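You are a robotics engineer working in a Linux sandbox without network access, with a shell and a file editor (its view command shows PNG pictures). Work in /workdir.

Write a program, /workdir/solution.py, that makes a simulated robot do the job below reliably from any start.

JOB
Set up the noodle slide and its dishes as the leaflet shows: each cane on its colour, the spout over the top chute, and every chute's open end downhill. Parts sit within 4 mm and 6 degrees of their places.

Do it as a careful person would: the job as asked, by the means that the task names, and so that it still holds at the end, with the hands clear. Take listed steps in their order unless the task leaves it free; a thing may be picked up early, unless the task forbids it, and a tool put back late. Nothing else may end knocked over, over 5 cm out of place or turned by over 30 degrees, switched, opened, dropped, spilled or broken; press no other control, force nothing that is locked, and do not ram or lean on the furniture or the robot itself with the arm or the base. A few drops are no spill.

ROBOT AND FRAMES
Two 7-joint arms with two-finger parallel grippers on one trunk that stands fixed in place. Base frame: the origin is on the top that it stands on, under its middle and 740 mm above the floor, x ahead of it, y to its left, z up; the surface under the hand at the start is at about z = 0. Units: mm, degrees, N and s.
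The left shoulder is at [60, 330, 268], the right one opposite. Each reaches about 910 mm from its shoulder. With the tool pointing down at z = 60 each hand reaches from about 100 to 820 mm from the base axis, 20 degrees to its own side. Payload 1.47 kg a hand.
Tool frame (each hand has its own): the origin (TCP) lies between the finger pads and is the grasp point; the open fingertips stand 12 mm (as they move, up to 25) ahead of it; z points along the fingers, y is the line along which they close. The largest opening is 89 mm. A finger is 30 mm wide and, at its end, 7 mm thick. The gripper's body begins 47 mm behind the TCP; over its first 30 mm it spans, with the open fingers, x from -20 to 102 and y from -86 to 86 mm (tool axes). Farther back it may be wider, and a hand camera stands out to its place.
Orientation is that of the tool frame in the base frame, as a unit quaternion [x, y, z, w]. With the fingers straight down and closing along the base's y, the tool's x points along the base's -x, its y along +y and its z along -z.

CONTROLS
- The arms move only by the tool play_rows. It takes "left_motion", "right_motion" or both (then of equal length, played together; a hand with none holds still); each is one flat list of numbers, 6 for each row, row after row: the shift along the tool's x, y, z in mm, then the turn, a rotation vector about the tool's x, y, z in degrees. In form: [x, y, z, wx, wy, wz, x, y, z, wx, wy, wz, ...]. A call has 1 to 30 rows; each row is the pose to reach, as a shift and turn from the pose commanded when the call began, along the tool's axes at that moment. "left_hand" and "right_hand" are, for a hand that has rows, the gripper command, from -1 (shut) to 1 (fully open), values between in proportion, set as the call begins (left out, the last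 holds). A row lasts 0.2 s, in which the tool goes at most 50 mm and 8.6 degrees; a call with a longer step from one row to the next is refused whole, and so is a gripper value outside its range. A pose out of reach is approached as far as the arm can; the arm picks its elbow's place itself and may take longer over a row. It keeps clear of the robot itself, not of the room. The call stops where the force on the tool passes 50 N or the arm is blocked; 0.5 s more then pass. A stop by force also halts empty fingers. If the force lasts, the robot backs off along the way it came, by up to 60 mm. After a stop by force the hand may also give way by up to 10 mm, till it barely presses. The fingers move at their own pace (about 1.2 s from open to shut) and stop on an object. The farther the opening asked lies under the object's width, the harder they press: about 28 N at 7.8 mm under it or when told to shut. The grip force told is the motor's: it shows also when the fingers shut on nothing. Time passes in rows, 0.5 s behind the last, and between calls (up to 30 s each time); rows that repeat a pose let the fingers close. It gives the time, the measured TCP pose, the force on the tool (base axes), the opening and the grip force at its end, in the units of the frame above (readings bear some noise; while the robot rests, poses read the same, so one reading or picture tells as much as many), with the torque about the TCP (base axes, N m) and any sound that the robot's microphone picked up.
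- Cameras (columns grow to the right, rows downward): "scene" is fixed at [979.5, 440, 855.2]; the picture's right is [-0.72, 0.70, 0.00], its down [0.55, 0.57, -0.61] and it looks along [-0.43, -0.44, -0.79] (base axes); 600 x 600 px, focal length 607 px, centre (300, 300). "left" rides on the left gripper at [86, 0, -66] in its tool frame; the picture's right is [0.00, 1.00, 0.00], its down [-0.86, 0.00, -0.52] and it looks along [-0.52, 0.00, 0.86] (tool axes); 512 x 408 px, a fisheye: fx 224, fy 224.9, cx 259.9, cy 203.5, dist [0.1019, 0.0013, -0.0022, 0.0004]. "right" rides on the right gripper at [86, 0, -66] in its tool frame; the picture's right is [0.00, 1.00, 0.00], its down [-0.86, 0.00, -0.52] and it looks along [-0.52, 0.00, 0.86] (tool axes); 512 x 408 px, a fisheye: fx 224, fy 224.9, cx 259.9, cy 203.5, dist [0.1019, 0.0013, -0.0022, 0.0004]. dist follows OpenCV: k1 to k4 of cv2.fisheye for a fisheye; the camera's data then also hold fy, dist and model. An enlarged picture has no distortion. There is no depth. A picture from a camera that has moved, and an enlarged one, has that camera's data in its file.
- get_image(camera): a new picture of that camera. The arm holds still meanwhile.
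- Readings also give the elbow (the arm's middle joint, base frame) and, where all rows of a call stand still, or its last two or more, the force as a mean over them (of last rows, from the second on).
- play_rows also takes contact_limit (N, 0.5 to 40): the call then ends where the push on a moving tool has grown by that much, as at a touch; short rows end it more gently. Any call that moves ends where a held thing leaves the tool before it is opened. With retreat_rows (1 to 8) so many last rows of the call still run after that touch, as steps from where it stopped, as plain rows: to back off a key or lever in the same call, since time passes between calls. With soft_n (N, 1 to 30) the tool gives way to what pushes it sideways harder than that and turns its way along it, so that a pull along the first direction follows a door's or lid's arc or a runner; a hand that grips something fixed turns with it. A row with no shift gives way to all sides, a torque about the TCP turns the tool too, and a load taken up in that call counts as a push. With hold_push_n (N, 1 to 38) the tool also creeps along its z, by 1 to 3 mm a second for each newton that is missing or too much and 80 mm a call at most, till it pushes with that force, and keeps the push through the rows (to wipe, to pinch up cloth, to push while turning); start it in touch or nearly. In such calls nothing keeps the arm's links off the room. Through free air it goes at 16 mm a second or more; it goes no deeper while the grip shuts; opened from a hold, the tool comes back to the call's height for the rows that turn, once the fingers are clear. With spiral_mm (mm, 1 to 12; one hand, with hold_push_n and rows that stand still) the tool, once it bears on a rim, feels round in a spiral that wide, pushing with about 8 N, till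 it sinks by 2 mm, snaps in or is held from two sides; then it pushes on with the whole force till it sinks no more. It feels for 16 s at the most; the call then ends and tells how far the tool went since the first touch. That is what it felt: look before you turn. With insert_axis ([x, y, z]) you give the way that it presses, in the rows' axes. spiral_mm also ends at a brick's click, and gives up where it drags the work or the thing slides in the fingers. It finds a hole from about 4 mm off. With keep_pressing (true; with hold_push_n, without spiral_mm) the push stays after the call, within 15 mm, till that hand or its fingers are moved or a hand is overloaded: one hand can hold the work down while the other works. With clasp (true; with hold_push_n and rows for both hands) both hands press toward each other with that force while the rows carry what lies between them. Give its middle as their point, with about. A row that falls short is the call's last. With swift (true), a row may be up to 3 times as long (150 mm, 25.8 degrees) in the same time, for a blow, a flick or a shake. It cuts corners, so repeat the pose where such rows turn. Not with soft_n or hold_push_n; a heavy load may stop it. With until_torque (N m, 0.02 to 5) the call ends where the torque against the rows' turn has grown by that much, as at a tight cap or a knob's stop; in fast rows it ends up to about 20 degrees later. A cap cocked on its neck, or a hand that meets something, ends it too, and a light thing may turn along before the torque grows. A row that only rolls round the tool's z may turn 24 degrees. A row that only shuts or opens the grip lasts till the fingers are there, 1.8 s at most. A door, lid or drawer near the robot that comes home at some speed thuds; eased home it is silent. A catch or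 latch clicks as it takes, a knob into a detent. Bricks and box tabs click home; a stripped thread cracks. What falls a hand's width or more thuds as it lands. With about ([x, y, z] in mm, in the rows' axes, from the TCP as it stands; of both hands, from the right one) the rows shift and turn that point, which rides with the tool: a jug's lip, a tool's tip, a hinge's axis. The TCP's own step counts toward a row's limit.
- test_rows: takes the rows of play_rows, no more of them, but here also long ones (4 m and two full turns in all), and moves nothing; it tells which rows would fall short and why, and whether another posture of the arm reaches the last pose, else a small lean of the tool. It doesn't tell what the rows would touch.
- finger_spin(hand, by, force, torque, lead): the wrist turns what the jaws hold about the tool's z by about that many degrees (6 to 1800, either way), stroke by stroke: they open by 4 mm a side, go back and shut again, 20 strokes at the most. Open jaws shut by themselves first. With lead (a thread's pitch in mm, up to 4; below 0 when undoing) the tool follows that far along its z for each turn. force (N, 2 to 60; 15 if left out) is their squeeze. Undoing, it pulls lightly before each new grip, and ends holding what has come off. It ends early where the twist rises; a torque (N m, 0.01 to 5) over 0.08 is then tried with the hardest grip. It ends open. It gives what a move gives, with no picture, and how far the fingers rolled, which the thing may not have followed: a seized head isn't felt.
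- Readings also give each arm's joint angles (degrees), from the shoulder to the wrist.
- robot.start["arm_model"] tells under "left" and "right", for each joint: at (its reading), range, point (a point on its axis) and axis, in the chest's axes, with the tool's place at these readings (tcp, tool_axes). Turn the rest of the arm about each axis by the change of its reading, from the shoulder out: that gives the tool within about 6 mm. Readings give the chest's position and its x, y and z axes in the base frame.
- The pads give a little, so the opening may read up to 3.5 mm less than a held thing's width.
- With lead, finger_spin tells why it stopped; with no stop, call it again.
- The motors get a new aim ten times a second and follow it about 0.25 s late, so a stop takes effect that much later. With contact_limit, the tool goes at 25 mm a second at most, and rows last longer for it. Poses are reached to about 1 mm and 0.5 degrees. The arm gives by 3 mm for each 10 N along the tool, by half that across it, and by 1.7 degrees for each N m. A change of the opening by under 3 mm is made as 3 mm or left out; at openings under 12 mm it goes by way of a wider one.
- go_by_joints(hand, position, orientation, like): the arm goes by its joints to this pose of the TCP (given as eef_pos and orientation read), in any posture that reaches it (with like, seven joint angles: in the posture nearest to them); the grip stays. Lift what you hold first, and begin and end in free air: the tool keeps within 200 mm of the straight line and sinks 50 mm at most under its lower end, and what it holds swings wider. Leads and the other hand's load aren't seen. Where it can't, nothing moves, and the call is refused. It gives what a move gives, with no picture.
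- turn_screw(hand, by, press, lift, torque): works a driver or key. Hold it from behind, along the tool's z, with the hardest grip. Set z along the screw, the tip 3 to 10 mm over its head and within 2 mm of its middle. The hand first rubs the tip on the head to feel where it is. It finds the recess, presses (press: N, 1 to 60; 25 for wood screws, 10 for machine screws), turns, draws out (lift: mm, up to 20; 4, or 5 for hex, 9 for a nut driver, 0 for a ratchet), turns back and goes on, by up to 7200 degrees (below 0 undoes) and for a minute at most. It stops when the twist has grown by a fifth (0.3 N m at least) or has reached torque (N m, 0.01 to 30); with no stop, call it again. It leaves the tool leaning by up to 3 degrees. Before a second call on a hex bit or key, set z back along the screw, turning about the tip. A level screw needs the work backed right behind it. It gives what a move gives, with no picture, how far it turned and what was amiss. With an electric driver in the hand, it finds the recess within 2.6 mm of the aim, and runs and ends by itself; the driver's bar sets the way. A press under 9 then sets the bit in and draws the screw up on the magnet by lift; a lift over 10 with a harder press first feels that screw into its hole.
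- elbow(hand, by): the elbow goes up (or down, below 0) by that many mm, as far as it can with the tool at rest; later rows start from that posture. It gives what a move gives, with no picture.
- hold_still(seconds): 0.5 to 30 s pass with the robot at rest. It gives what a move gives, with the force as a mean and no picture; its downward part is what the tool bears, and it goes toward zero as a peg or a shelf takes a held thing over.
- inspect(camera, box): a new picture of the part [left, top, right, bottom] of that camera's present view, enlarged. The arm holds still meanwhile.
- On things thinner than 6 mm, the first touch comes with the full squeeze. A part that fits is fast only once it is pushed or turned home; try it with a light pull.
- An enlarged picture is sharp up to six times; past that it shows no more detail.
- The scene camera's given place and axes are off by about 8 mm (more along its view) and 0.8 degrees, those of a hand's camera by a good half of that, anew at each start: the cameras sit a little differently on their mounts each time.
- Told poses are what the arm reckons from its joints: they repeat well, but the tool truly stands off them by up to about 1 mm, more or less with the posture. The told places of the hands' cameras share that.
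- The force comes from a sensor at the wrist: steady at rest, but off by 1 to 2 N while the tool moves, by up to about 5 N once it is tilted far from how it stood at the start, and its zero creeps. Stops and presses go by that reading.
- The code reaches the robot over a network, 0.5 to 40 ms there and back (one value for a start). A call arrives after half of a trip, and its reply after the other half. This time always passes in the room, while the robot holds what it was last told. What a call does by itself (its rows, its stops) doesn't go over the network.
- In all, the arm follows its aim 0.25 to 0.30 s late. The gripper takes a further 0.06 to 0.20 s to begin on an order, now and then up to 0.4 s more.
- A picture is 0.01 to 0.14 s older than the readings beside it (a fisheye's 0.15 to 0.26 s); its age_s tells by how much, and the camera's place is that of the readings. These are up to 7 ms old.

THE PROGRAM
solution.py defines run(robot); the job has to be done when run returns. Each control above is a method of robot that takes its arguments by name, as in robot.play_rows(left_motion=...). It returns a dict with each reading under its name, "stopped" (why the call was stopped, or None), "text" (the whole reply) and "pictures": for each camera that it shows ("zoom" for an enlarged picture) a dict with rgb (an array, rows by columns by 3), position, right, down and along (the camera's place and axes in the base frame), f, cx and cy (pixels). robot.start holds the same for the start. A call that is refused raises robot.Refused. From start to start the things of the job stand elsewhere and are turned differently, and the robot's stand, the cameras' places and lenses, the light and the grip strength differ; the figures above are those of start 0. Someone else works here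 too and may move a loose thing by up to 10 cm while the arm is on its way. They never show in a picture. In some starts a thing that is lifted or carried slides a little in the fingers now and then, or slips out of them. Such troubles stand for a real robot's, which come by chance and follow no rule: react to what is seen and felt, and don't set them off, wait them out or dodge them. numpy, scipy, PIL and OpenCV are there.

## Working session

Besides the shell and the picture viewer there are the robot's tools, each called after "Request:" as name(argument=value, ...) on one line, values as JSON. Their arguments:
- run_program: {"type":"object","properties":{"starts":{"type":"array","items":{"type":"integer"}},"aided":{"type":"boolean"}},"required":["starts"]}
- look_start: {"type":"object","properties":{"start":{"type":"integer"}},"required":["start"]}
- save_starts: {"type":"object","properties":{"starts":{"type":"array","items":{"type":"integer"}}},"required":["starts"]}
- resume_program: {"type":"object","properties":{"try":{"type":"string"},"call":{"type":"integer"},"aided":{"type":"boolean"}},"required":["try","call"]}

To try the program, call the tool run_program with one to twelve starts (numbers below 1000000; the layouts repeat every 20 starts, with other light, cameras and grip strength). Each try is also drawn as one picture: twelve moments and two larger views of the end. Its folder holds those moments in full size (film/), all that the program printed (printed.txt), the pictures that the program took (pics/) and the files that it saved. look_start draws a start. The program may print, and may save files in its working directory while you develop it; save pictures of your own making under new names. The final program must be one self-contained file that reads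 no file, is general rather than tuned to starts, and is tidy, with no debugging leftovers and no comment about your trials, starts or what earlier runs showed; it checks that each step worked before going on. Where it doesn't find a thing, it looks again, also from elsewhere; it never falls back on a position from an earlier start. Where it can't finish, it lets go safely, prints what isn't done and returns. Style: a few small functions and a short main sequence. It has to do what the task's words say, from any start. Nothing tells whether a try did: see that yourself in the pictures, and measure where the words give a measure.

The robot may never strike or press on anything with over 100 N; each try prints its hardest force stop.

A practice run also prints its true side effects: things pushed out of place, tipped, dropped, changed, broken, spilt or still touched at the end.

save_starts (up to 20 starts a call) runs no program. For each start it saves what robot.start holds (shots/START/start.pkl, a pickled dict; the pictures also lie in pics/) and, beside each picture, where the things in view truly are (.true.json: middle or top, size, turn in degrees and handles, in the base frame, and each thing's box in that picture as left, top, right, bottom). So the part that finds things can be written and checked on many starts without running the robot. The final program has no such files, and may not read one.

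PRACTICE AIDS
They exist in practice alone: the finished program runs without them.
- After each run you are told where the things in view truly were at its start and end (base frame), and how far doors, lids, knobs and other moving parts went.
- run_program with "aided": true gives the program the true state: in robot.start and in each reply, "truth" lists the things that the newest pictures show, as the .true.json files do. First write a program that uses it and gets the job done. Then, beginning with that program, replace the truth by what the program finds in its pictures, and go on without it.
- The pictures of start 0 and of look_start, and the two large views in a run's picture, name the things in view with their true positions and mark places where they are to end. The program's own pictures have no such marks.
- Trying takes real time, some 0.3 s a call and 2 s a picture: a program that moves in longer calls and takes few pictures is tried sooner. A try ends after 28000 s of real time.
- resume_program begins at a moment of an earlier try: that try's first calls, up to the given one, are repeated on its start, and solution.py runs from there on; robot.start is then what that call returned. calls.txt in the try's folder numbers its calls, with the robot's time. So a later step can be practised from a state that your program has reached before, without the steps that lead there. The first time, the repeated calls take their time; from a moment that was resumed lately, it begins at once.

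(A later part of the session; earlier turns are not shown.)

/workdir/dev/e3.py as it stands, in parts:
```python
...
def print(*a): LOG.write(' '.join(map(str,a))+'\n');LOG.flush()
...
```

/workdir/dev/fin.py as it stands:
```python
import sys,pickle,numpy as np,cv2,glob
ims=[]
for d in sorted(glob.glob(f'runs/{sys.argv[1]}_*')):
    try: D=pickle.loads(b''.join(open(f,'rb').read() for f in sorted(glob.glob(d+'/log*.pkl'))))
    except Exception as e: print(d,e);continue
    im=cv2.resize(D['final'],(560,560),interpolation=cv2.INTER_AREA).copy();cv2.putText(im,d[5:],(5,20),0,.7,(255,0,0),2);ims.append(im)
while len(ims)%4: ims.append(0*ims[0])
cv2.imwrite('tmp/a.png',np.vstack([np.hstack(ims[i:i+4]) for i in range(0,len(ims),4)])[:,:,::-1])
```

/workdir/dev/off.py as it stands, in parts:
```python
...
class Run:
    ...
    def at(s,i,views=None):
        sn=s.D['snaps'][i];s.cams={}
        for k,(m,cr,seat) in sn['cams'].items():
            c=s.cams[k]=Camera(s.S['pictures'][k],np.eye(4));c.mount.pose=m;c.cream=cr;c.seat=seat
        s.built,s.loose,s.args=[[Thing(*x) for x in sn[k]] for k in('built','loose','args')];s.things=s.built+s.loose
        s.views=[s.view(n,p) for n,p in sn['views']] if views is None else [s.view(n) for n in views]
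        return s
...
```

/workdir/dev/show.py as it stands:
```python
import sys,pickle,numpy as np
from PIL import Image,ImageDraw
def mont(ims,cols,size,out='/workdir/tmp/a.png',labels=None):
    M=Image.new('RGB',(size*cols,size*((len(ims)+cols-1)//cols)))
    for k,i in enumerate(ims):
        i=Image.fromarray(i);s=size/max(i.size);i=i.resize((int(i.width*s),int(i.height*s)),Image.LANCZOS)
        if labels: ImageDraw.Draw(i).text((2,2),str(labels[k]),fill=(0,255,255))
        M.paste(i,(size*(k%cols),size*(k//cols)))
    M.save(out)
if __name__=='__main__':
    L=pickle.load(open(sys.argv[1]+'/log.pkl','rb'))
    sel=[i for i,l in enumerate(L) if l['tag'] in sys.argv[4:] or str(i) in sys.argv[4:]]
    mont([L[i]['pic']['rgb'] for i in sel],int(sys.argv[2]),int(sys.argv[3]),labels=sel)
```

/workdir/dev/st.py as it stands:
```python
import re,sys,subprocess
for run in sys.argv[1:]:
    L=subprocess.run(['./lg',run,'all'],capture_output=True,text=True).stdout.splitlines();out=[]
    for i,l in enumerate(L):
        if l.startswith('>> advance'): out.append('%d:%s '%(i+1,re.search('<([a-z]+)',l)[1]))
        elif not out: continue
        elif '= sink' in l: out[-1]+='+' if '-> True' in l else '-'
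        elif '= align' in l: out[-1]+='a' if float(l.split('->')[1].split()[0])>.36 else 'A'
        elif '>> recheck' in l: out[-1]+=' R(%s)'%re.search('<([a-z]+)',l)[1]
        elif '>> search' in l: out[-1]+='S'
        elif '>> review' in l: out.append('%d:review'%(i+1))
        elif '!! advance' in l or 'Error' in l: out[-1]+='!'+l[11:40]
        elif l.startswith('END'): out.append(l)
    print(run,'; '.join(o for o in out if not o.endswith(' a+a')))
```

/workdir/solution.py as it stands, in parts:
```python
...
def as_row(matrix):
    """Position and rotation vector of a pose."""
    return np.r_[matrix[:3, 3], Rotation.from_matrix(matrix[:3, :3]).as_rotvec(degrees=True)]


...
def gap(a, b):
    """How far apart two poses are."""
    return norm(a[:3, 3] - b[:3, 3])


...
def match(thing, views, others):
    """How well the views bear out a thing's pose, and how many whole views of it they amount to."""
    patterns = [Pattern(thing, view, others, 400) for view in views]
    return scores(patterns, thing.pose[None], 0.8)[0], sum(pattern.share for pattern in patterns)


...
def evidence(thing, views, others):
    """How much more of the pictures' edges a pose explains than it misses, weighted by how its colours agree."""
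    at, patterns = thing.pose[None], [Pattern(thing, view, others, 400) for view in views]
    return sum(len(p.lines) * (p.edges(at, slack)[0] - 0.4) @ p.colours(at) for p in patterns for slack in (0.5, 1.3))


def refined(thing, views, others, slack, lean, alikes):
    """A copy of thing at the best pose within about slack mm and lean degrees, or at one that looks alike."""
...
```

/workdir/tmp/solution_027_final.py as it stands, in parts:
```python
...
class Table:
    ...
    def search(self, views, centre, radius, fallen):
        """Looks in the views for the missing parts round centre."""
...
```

```bash
cd /workdir; ./py dev/st.py $(ls runs | grep ^028); ./py dev/fin.py 028
```

```text
028_start101 603:spout a+a R(spout); 674:review; END mem 475 leaflet <leaflet [367.3 -7.7 6 -0.6 0.3 -3.3] > real 2247.06
028_start103 162:cup a+a R(spout)S; 606:spout a+a R(spout); 651:spout  R(spout)!the fingers did not get hold ; 684:spout a+a R(spout); 752:review; END mem 525 leaflet <leaflet [370.5 16 6.3 -0.3 0 1.7] > real 2570.25
028_start105 583:spout  R(spout)!the fingers did not get hold ; 620:spout  R(spout)!the fingers did not get hold ; 657:spout aa+a R(spout); 707:spout a+a R(spout); 773:review; END mem 515 leaflet <leaflet [349.1 -21.6 6.7 0 0 0.4] > real 2713.01
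028_start109 612:review; END mem 396 leaflet <leaflet [347.6 -84.5 7.7 0.2 -0.1 0.3] > real 2109.29
028_start110 161:basin a+a R(cup); 201:basket a+a R(cup); 238:cup a+a R(cup); 412:yellow !it slipped out of the fingersS; 450:yellow a--+a; 696:white !it slipped out of the fingersSSS; 816:review; END mem 570 leaflet <leaflet [315.6 27 5.4 -0.2 0 4.1] > real 2798.63
028_start113 311:yellow a--+a; 353:yellow  R(yellow)!it was not where it had been ; 681:review; END mem 414 leaflet <leaflet [310.6 -77 6.5 -0.1 0.2 -2.9] > real 2334.61
028_start116 353:chute a---+a; 397:blue a---+a; 466:chute !it slipped out of the fingersS; 594:chute  R(chute)!the left arm did not get thro; 638:chute aa+a; 731:review; END mem 563 leaflet <leaflet [361.1 -36.5 6.2 -0.4 0 1.4] > real 2545.63
028_start117 347:chute aa+a; 434:chute aa+a; 585:spout a+a R(spout); 631:spout aa+a; 666:review; END mem 472 leaflet <leaflet [355.7 -14.2 6 -0.5 -0.1 -0.7] > real 2336.37
028_start118 96:basin a--+a; 571:spout aaa-+a; 608:review; END mem 408 leaflet <leaflet [312.3 -62.6 6.3 0 0.1 -0.5] > real 2083.59
028_start84 146:basket aa+a; 357:chute  R(chute)!it was not where it had been ; 387:chute aa+a; 448:blue a------+a; 502:chute  R(chute)!it was not where it had been ; 530:chute a---+a; 570:red aa+a; 603:red aa+a; 694:spout  R(spout)!it was not where it had been ; 748:review; END mem 413 leaflet <leaflet [368.2 -66.6 6.4 -0.1 -0 1.6] > real 2432.90
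028_start88 624:review; END mem 407 leaflet <leaflet [354.4 8.8 6.4 -0.4 0.2 -4.2] > real 2221.28
028_start95 273:lid  R(lid)!it was not where it had been S; 329:yellow a--+a; 487:chute aa-+a; 613:white aa+a R(white); 653:spout  R(spout)!the fingers did not get hold ; 691:spout a+a R(spout); 770:review; END mem 501 leaflet <leaflet [355.4 -31.5 7.7 0.1 -0.3 -0.9] > real 2626.29
```

View /workdir/tmp/a.png

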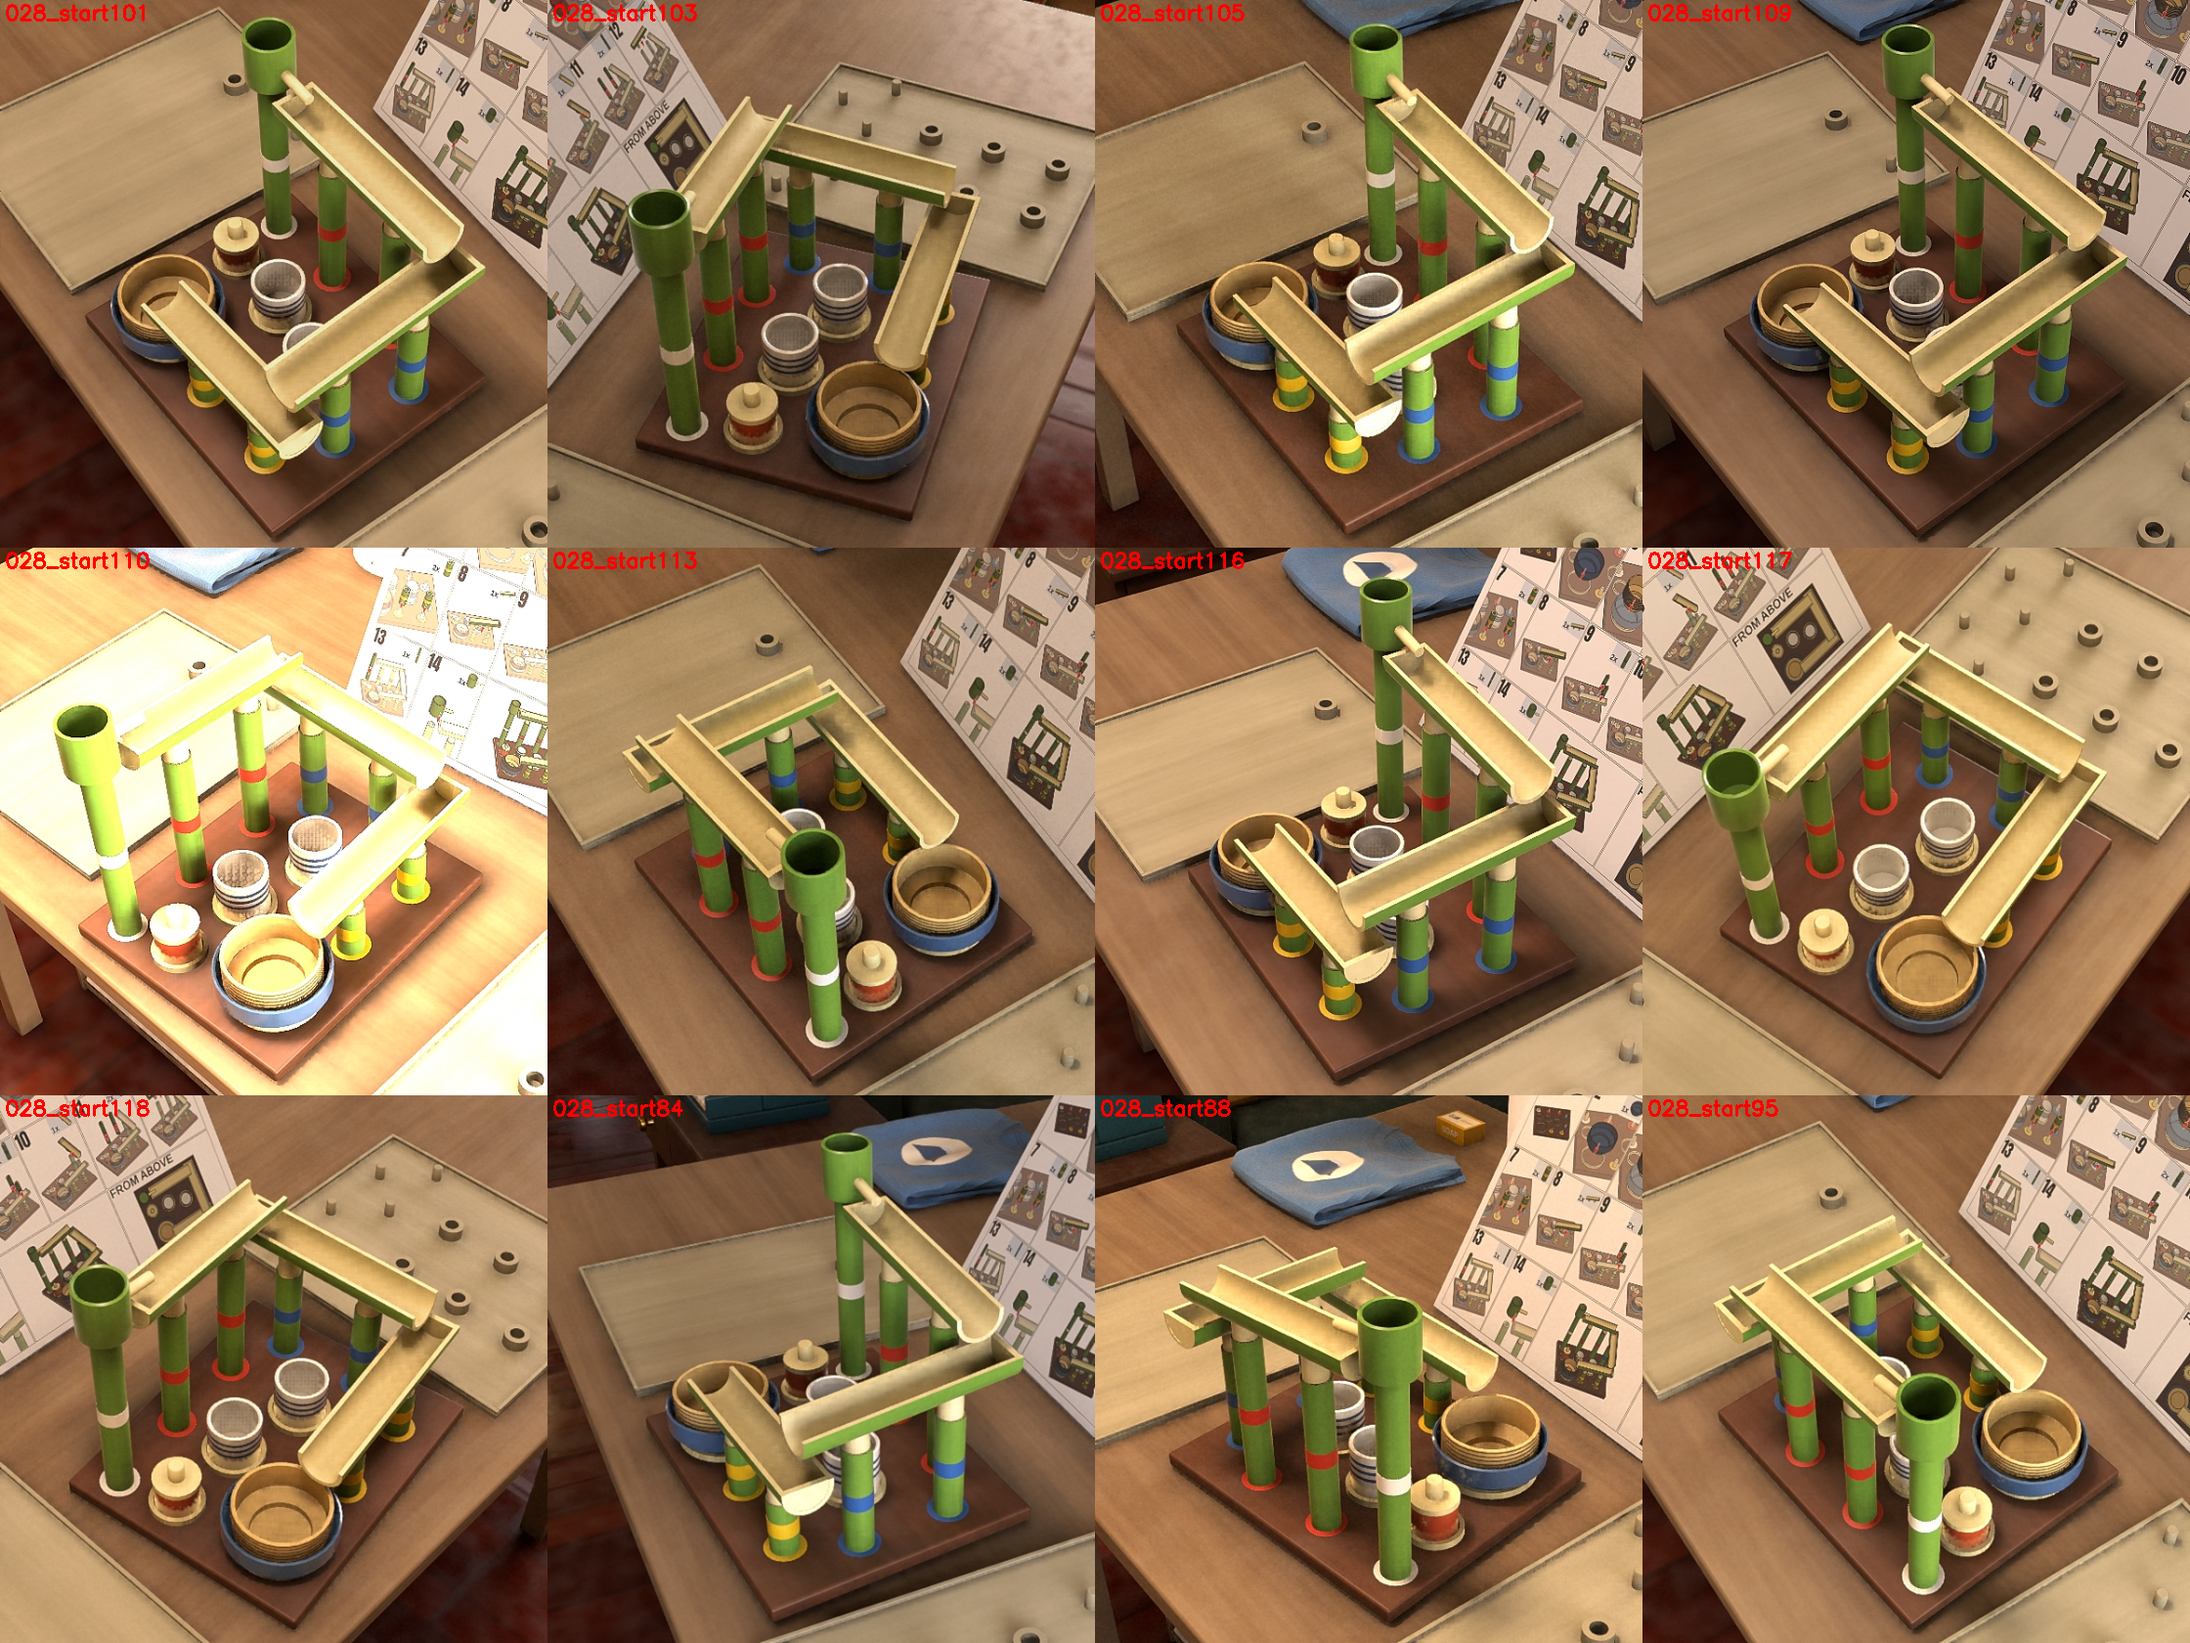

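```bash
cd /workdir; ./lq 028_start105 583 670 | grep -v "= base" | head -24; echo; ./lq 028_start95 653 672 | head -8; echo; ./lq 028_start103 651 668 1 | head -12; echo; ./lq 028_start84 357 386 | head -7;  ./lq 028_start84 502 529 | head -7; ./lq 028_start84 694 716 | head -7; cat dev/snap.py
```

```text
>> advance s238 call 597 <spout 
 PLAN right <spout [302 -294.7 23 4.5 57.1 -4.6] > w 12/34 seatc 0 src [301 -306.4 41.5 1.1 14.5 -94.5] roll 266 dst [486.3 -394.2 44.4 -16.8 0 -0] roll 172
 = pin_down s241-242 <spout [301.6 -294.1 19.9 5 57.1 -5.3] > v188,v189 3 -> 0.74
 = pin_down s243-244 <spout [302 -291.4 18.7 4.6 57.1 174.8] > v190 3 -> 0.89
>> recheck s245 call 609 <spout [302 -294.7 23 4.5 57.1 -4.6] >
 = pin_down s247-248 <spout [300.1 -294.4 19.8 5 57.1 -5.2] > v191,v192,v193,v194,v195 -> 0.67
 + <spout [300.1 -294.4 19.8 5 57.1 -5.2] > loose
!! advance the fingers did not get hold of it
>> advance s251 call 633 <spout 
 PLAN right <spout [300.1 -294.4 19.8 5 57.1 -5.2] > w 12/34 seatc 0 src [299 -306 38.3 1.2 14.1 -95] roll 267 dst [486.3 -394.2 44.4 -16.8 0 -0] roll 172
 = pin_down s254-255 <spout [301.1 -293.9 20.4 5.9 57 -6.3] > v198,v199 3 -> 0.78
 = pin_down s256-257 <spout [301.8 -291.5 18.3 4.9 57.1 174.8] > v200 3 -> 0.90
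>> recheck s258 call 645 <spout [300.1 -294.4 19.8 5 57.1 -5.2] >
 = pin_down s260-261 <spout [301.6 -295 23.6 4.8 57.1 -5.4] > v201,v202,v203,v204,v205 -> 0.64
 + <spout [301.6 -295 23.6 4.8 57.1 -5.4] > loose
!! advance the fingers did not get hold of it
>> advance s264 call 669 <spout 
 PLAN right <spout [301.6 -295 23.6 4.8 57.1 -5.4] > w 12/22 seatc 0 src [309.8 -307.3 39.8 -26.4 15.9 -102.4] roll 275 dst [486.3 -394.2 44.4 -16.8 0 -0] roll 172
 = pin_down s267-268 <spout [300.3 -294.3 19.6 7 56.9 -7.3] > v208,v209 3 -> 0.75
 = pin_down s269-270 <spout [301 -293.7 20.3 6.4 56.9 -6.8] > v210 3 -> 0.74

>> advance s273 call 666 <spout 
 PLAN right <spout [321.7 -301.3 18.9 -5.9 57 6.5] > w 12/34 seatc 0 src [323 -313.6 36.9 -1.7 16.1 -84] roll 254 dst [491 -395.8 44.4 -16.8 0 -0] roll 172
 = pin_down s276-277 <spout [322 -303 20.3 -6.9 56.9 6.7] > v213,v214 3 -> 0.83
 = pin_down s278-279 <spout [321.4 -298 17.8 -7.7 56.8 3.1] > v215 3 -> 0.72
>> recheck s280 call 679 <spout [321.7 -301.3 18.9 -5.9 57 6.5] >

>> advance s267 call 671 <spout 
 PLAN right <spout [464.3 -358.6 25.6 -40.6 -40.4 134.6] > w 42/64 seatc 0 src [427.8 -402 43.8 24.7 38 27.5] roll 94 dst [521.7 -140.3 240.3 -32.9 16.5 -26.6] roll 234
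 672 1172.80 r 1 right_hand [330 -519.6 359.9 0.2 -0.2 94.9] F [0 -0.2 1.1] w 63.9 
 675 1177.10 r 7 [407.5 -434.2 72.7 24.6 38.1 27.9] F [0.1 0.2 0.9] w 63.9 
 = pin_down s270-271 <spout [465.2 -358.9 26.7 -40.9 -40.1 134.3] > v216,v217 3 -> 0.77
 678 1179.60 r 2 [407.1 -433.6 75.3 25.2 37.4 27.5] F [0.2 0.2 0.6] w 63.9 
 679 1182.30 r 11 cl [428.5 -402.1 44.7 25.1 37.4 27.5] F [0.1 0.1 0.9] w 63.9 
 = pin_down s272-273 <spout [464.3 -358.3 24.3 -40.1 -40.9 135.6] > v218 3 -> 0.83
 681 1184.70 r 6 [407.9 -433.7 74.9 25.2 37.4 27.4] F [-0.3 0.5 0.8] w 63.9 
>> recheck s274 call 681 <spout [464.3 -358.6 25.6 -40.6 -40.4 134.6] >
 682 1186.50 r 5 [407.9 -433.5 263.1 25.1 37.3 27.6] F [0.1 0.2 0.9] w 63.9 
 685 1190.60 r 1 right_hand [549.5 -419.4 333.4 -15.4 23.9 71.2] F [-0.1 -0.2 1] w 88.7 

>> advance s136 call 366 <chute 
 PLAN left <chute [675.5 222.9 3.2 0.7 0.8 89.3] > w 40/50 seatc 0 src [676.1 220.6 52 -0.6 9.2 89.2] roll 282 dst [666.6 -15.8 102.8 0.8 -9.9 -85.3] roll 122
 = pin_down s139-140 <chute [671.5 211.3 -7.3 2.3 8.2 -90.2] > v118,v119 3 -> 0.76
>> recheck s141 call 375 <chute [675.5 222.9 3.2 0.7 0.8 89.3] >
 = pin_down s143-144 <chute [677.3 225.3 5.1 0.3 -0.2 89.5] > v120,v121,v122 -> 0.80
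 + <chute [677.3 225.3 5.1 0.3 -0.2 89.5] > loose
!! advance it was not where it had been seen
>> advance s203 call 507 <chute 
 PLAN left <chute [608 223.7 2.2 -0 0 89.6] > w 40/50 seatc 0 src [608 223.8 57.3 0 -0 89.6] roll 281 dst [569.8 37.5 154.1 0 -0 4.7] roll 215
 = pin_down s206-207 <chute [604.8 213.7 -3.6 0.8 8.2 -90.2] > v158,v159 3 -> 0.76
>> recheck s208 call 516 <chute [608 223.7 2.2 -0 0 89.6] >
 = pin_down s210-211 <chute [609.2 225.5 5.1 0 -0 89.6] > v160,v161,v162 -> 0.83
 + <chute [609.2 225.5 5.1 0 -0 89.6] > loose
!! advance it was not where it had been seen
>> advance s294 call 699 <spout 
 PLAN right <spout [363.4 -365.4 10.3 34.7 37.3 126.4] > w 42/64 seatc 0 src [397.5 -333.5 48.3 -17.4 -2 56.8] roll 125 dst [512.6 -186 242.8 32.6 29.4 42.1] roll 143
 = pin_down s297-298 <spout [360.3 -363.6 -2.1 31.5 33.8 125.6] > v218,v219 3 -> 0.62
>> recheck s299 call 704 <spout [363.4 -365.4 10.3 34.7 37.3 126.4] >
 = pin_down s301-302 <spout [363.3 -365.8 9.7 34.2 37.7 126.2] > v220,v221,v222,v223,v224 -> 0.74
 + <spout [363.3 -365.8 9.7 34.2 37.7 126.2] > loose
from off import *
# snap.py run cols size snap[:views,..] ...
r=Run(sys.argv[1]);ims=[];lab=[]
for a in sys.argv[4:]:
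    if '_' in a: r=Run(a);continue
    if a=='f': ims.append(r.D['final']);lab.append(a);continue
    i,_,vs=a.partition(':');r.at(int(i),[int(x) for x in vs.split(',')] if vs else None)
    T=r.args+[t for t in r.things if all(t.kind!=x.kind or gap(t.pose,x.pose)>15 for x in r.args)]
    for v in r.views: ims.append(draw(v,T,int(sys.argv[3])/v.size[0]));lab.append(f's{i} v{v.n}')
mont(ims,int(sys.argv[2]),int(sys.argv[3]),labels=lab)
```

```bash
cd /workdir; ./lg 028_start116 594 622 260 | cut -c1-230
```

```text
>> advance s243 call 606 <chute [469.8 -10.3 144 -0 -0 89.9] > 
 = plan_move s244-245 <chute [469.8 -10.3 144 -0 -0 89.9] > -> PLAN left <chute [604.7 296.5 13.8 -55.3 -4.3 94.1] > w 9/19 seatc 0 src [558.6 295.7 49.3 37.1 -6.3 -92.4] roll 87 dst [492.4 -7.1 197.4 -32.4 -9.9 -84.3] roll 133
 607 1062.80 l 1 left_hand [330.2 519.3 359.9 0 0.2 -94.9] F [-0.3 -0.2 0.2] w 19.3 el 551 [-31 -28 -2 122 -1 86 -128] 
 608 1063.80 l go_by_joints hand position orientation like [379.8 464.7 344.9 9.3 -1.4 -97.4] F [-0.2 -0.2 0.5] w 19.3 el 544 [-26 -32 0 129 5 75 -124] 
 609 1065.50 l go_by_joints hand position orientation like [527.9 301.1 299.9 37.1 -6.2 -92.5] F [-0.1 -0.3 0.8] w 19.3 el 542 [-32 -30 34 144 49 26 -124] 
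 610 1068.80 l 7 [527.9 300 85.9 37.3 -6.4 -92.5] F [0.1 -0.3 0.6] w 19.3 el 534 [40 18 -49 154 -38 -36 -50] 
 = pin_down s246-247 <chute [604.2 295.7 13.1 -54.8 -4 93.8] > v191,v192 3 -> 0.73
 613 1070.50 l 2 [529.2 301 87 35.8 -6.7 -92.3] F [0 -0.3 0.3] w 19.3 el 538 [37 17 -47 152 -43 -32 -47] 
 614 1073.20 l 11 cl [559.2 295.1 50.3 35.6 -6.7 -92.4] F [0.1 -0.3 0.3] w 19.3 el 504 [32 29 -41 144 -42 -37 -43] 
 = pin_down s248-249 <chute [604.3 295.4 12.6 -54.8 -3.9 93.8] > v193 3 -> 0.68
 616 1074.90 l 1 left_hand [561.8 295.4 52.7 36.2 -6.7 -92.5] F [3.5 0.7 3.3] w 6.8 el 504 [33 29 -41 144 -41 -38 -43] 
 617 1076.70 l 6 [558.9 294.7 74.1 35.6 -6.7 -92.4] F [0 -0.3 -0.1] w 6.5 el 522 [32 23 -41 145 -45 -32 -42] 
 618 1081.30 l 10 [543 219.5 234.2 21.8 -8.6 -91] F [0.1 -0.4 -0.3] w 6.5 el 536 [48 18 -49 99 -151 -48 78] 
 619 1082.20 l elbow hand by [542.9 219.2 234.1 21.8 -8.6 -91] F [0 -0.3 -0.1] w 6.5 el 536 [48 17 -49 99 -151 -48 78] left hand out of reach, approached as far as the arm can=row 1
 620 1083.90 l 10 [516 98.7 235.2 -10.6 -10.6 -86] F [-0.2 -0.1 -0.2] w 6.5 el 405 [25 52 -17 41 -153 -94 107] left hand out of reach, approached as far as the arm can=row 5 (row 5: joint 6 at its end (1 is at the shoulder); short
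 miss False [23.6 105.8 1.1] [0.1 -23.8 2.2]
>> put_back s250 call 620 PLAN left <chute [604.7 296.5 13.8 -55.3 -4.3 94.1] > w 9/19 seatc 0 src [558.6 295.7 49.3 37.1 -6.3 -92.4] roll 87 dst [492.4 -7.1 197.4 -32.4 -9.9 -84.3] roll 133
 621 1085.60 l elbow hand by [515.6 97.9 234.4 -10.7 -10.6 -86.1] F [0.1 0.1 -0.2] w 6.5 el 406 [26 52 -17 41 -153 -94 107] left hand out of reach, approached as far as the arm can=row 1
 622 1088.40 l 10 [565.5 273.9 219 33.2 -7.3 -92.6] F [0.2 -0.3 0.1] w 6.5 el 553 [21 6 -22 112 -157 -27 72] 
 623 1091.10 l 8 [558.7 295.6 96.8 37.2 -6.1 -92.1] F [0.2 -0.3 0.1] w 6.5 el 541 [9 13 -13 150 -24 -26 -65] 
 624 1096.60 l 29 cl [558.9 295.8 52.8 37.4 -6.5 -92.3] F [-0.3 -0.3 1] w 6.5 el 516 [10 23 -14 149 -21 -35 -67] stopped in row 25 touch
 625 1097.80 l 1 left_hand [558.9 295.7 52.7 37.2 -6.3 -92.3] F [0.1 -0.2 0.5] w 18.7 el 517 [10 23 -14 149 -21 -34 -67] 
 626 1099.50 l 6 [527.1 300.7 88.7 37.1 -6.2 -92.2] F [0.2 -0.3 0.4] w 18.7 el 545 [10 11 -15 156 -23 -30 -68] 
>> recheck s251 call 626 <chute [605.2 296.5 17.6 -55.4 -4.4 94.3] >
>> study s252 call 626 <chute [605.2 296.5 17.6 -55.4 -4.4 94.3] >
 627 1101.50 l 5 [526.8 299.7 264.5 37.3 -5.9 -92.2] F [0.1 -0.4 0.3] w 18.7 el 534 [49 -32 -49 148 -53 18 -48] 
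 628 1103.50 l go_by_joints hand position orientation like [590 312.8 319.7 20.5 -11.6 -68.3] F [0 -0.1 0.3] w 18.7 el 565 [9 -5 -11 115 15 50 -75] 
 629 1105.60 l go_by_joints hand position orientation like [665.7 328.7 343.3 -3 -16.9 -39.1] F [0 0.1 -0.1] w 18.7 el 474 [-16 36 19 49 5 98 -40] 
 630 1107.40 l 1 left_hand [665.5 328.3 344.1 -3 -16.9 -39.1] F [0 -0.2 0.3] w 88.7 el 474 [-16 36 19 49 5 99 -40] 
```

```bash
cd /workdir; sed -n 1,40p dev/off.py; cat > tmp/t40.py <<'E'
from off import *
import solution as S
for run,s in (('028_start105',243),('028_start105',256),('028_start95',278),('028_start103',272),('028_start84',139),('028_start84',206),('028_start84',297)):
    r=Run(run);r.at(s);t=r.args[0];others=[x for x in r.things if x.kind!=t.kind or gap(x.pose,t.pose)>15]
    out=[]
    for lean,al in((.3,False),(12,False),(12,True)):
        x=refined(t,r.views,others,3,lean,al);d=as_row(inv(t.pose)@x.pose)
        out.append('%.1fmm %.0fdeg ev %.0f m %.2f bot %.0f'%(norm(x.middle-t.middle),norm(d[3:]),evidence(x,r.views,others),match(x,r.views,others)[0],x.bottom))
    print(run,s,len(r.views),' | '.join(out))
E
./py tmp/t40.py
```

```text
import pickle,json,time,glob,sys
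for f in sorted(glob.glob('/workdir/src/*.py')): exec(compile(open(f).read(),f,'exec'))
from show import mont
np.set_printoptions(precision=2,suppress=True,linewidth=170)
def toolpose(st,h): return pose(st[h+'_eef_pos'],Rotation.from_quat(st[h+'_orientation']).as_rotvec(degrees=True))
def truth(s):
    seen={}
    for c in ['scene','left','right']:
        for t in json.load(open(f'/workdir/shots/{s%20}/pics/000_{c}.true.json'))['things']: seen[(t['name'],tuple(t['centre']))]=t
    out=[]
    for t in seen.values():
        k=t['name'].replace(' banded','');k=k if 'cane' in k else k.split()[-1]
        out.append(Thing(k,pose((*t['centre'][:2],t['foot_top_z'][0]),(0,0,t['yaw']))))
    return out
def loadviews(run):
    L=pickle.load(open(f'/workdir/runs/{run}/log.pkl','rb'));S=pickle.load(open('/workdir/shots/0/start.pkl','rb'));C={k:Camera(p,np.eye(4)) for k,p in S['pictures'].items()};M={k:C[k].mount for k in('left','right','scene')};Vs=[]
    for l in L:
        v=View(l['pic'],C[l['cam']],[Thing('hand',toolpose(l['st'],h),hand_shape(round(l['st'][h+'_gripper_width']))) for h in('left','right')]+[Thing('camera',toolpose(l['st'],h),CAMERA_SHAPE) for h in('left','right') if h!=l['cam']])
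        v.cam,v.tag,v.rgb=l['cam'],l['tag'],l['pic']['rgb'];Vs.append(v)
    return Vs,M
def draw(v,things,k=2,crop=None,size=None):
    im=cv2.resize(np.uint8(v.image),None,fx=k,fy=k,interpolation=cv2.INTER_CUBIC)
    for t in things:
        rows,_=seen_rows(t,v,t.shape.outline(apply(inv(t.pose),v.eye)),things)
        for u in (v.project(apply(t.pose,rows[:,:3]))+.5)*k-.5: cv2.circle(im,(int(u[0]*16),int(u[1]*16)),10,(255,0,255),-1,cv2.LINE_AA,4)
    if crop is not None:
        u=v.project(crop)*k;h=int(size*v.scale(crop)*k);im=cv2.getRectSubPix(im,(2*h,2*h),tuple(map(float,u)))
    return im
class Run:
    def __init__(s,name):
        s.D=pickle.loads(b''.join(open(f,'rb').read() for f in sorted(glob.glob(f'/workdir/runs/{name}/log*.pkl'))));s.S=pickle.load(open('/workdir/shots/0/start.pkl','rb'))
    def at(s,i,views=None):
        sn=s.D['snaps'][i];s.cams={}
        for k,(m,cr,seat) in sn['cams'].items():
            c=s.cams[k]=Camera(s.S['pictures'][k],np.eye(4));c.mount.pose=m;c.cream=cr;c.seat=seat
        s.built,s.loose,s.args=[[Thing(*x) for x in sn[k]] for k in('built','loose','args')];s.things=s.built+s.loose
        s.views=[s.view(n,p) for n,p in sn['views']] if views is None else [s.view(n) for n in views]
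        return s
    def view(s,n,p=None):
        d=s.D['views'][n];pic={**d['pic'],'rgb':cv2.imdecode(d['pic']['rgb'],1)}
028_start105 243 1 1.4mm 6deg ev 151 m 0.85 bot -5 | 2.6mm 2deg ev 153 m 0.87 bot -2 | 29.5mm 140deg ev 159 m 0.89 bot -2
028_start105 256 1 1.7mm 8deg ev 147 m 0.84 bot -5 | 2.9mm 3deg ev 158 m 0.88 bot -2 | 30.2mm 150deg ev 161 m 0.90 bot -2
028_start95 278 1 2.2mm 1deg ev 144 m 0.81 bot -1 | 3.8mm 2deg ev 155 m 0.84 bot -2 | 21.6mm 90deg ev 160 m 0.72 bot -3
028_start103 272 1 2.1mm 9deg ev 171 m 0.85 bot 2 | 1.3mm 4deg ev 158 m 0.83 bot 3 | 2.7mm 16deg ev 171 m 0.83 bot 3
028_start84 139 2 3.0mm 1deg ev 327 m 0.71 bot -0 | 12.6mm 2deg ev 375 m 0.79 bot -8 | 13.2mm 180deg ev 377 m 0.76 bot -14
028_start84 206 2 3.7mm 1deg ev 285 m 0.73 bot 2 | 7.7mm 1deg ev 362 m 0.77 bot -4 | 8.3mm 180deg ev 363 m 0.76 bot -10
028_start84 297 2 13.6mm 1deg ev 126 m 0.59 bot -13 | 7.6mm 11deg ev 149 m 0.65 bot -11 | 8.7mm 10deg ev 140 m 0.62 bot -11
```

```bash
cd /workdir; cat > tmp/t41.py <<'E'
import re,glob,numpy as np
np.set_printoptions(precision=1,suppress=True,linewidth=200)
for d in sorted(glob.glob('runs/02[68]_*')):
    L=open(d+'/log.txt').read().splitlines();out=[];plan=None
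    for l in L:
        if '= plan_move' in l and 'PLAN' in l:
            m=re.search(r'PLAN \w+ <([a-z ]+) \[([^]]*)\]',l);plan=(m[1],np.array(m[2].split(),float))
        elif '= pin_down' in l and plan:
            m=re.search(r'<([a-z ]+) \[([^]]*)\]',l);v=np.array(m[2].split(),float);out.append(np.linalg.norm((v-plan[1])[:3]));plan=None
    print(d[5:],'med %.1f'%np.median(out),np.sort(out)[::-1][:5])
E
./py tmp/t41.py; grep -n "calibrate\|FIXED" runs/028_start84/log.txt | cut -c1-330; ./py dev/snap.py 028_start84 4 450 139 144 297
```

```text
026_start69 med 1.3 [95.7  4.1  3.7  3.   2.5]
026_start71 med 1.3 [4.4 3.8 3.8 3.3 3. ]
026_start72 med 3.0 [6.9 5.2 5.  4.7 4.5]
026_start74 med 1.6 [4.  3.3 2.9 2.9 2.5]
026_start76 med 1.1 [4.2 2.2 1.6 1.5 1.5]
026_start78 med 1.1 [45.4  3.6  2.6  1.7  1.6]
026_start79 med 1.9 [5.3 4.4 3.8 3.4 2.7]
026_start81 med 1.2 [4.3 3.8 3.7 3.4 2.2]
026_start83 med 1.3 [6.4 5.  4.4 3.6 1.9]
026_start90 med 1.5 [9.1 3.5 3.4 2.9 2.8]
026_start93 med 1.7 [6.2 5.  3.6 3.  3. ]
026_start97 med 1.2 [10.1  5.3  5.2  3.7  2.7]
028_start101 med 0.9 [3.5 2.4 2.4 2.  1.9]
028_start103 med 0.9 [6.3 3.5 3.1 2.3 2.3]
028_start105 med 1.1 [4.3 3.2 2.6 1.7 1.4]
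028_start109 med 1.0 [2.8 1.7 1.6 1.5 1.5]
028_start110 med 1.2 [2.5 2.  1.8 1.8 1.7]
028_start113 med 1.7 [9.9 5.9 3.8 3.5 3.3]
028_start116 med 1.2 [2.7 2.6 2.4 1.9 1.7]
028_start117 med 1.6 [8.9 3.2 3.  2.8 2.3]
028_start118 med 1.1 [2.1 1.9 1.7 1.7 1.5]
028_start84 med 2.3 [16.1 12.9 12.   6.3  5. ]
028_start88 med 1.0 [3.2 3.  2.2 2.  1.8]
028_start95 med 2.3 [13.2  6.3  5.8  5.2  4.4]
21:  = calibrate s1-2  -> None cpu 4.9 m340
111:FIXED <base [592.8 -63.8   0.    0.    0.   94.6] > <leaflet [366.6 -71.6   6.4  -0.1  -0.    1. ] > <dish tray [ 556.3 -363.    -0.    -0.     0.    -0.5] > <cane tray [555.4 225.9   0.    0.    0.   -0.1] >
```

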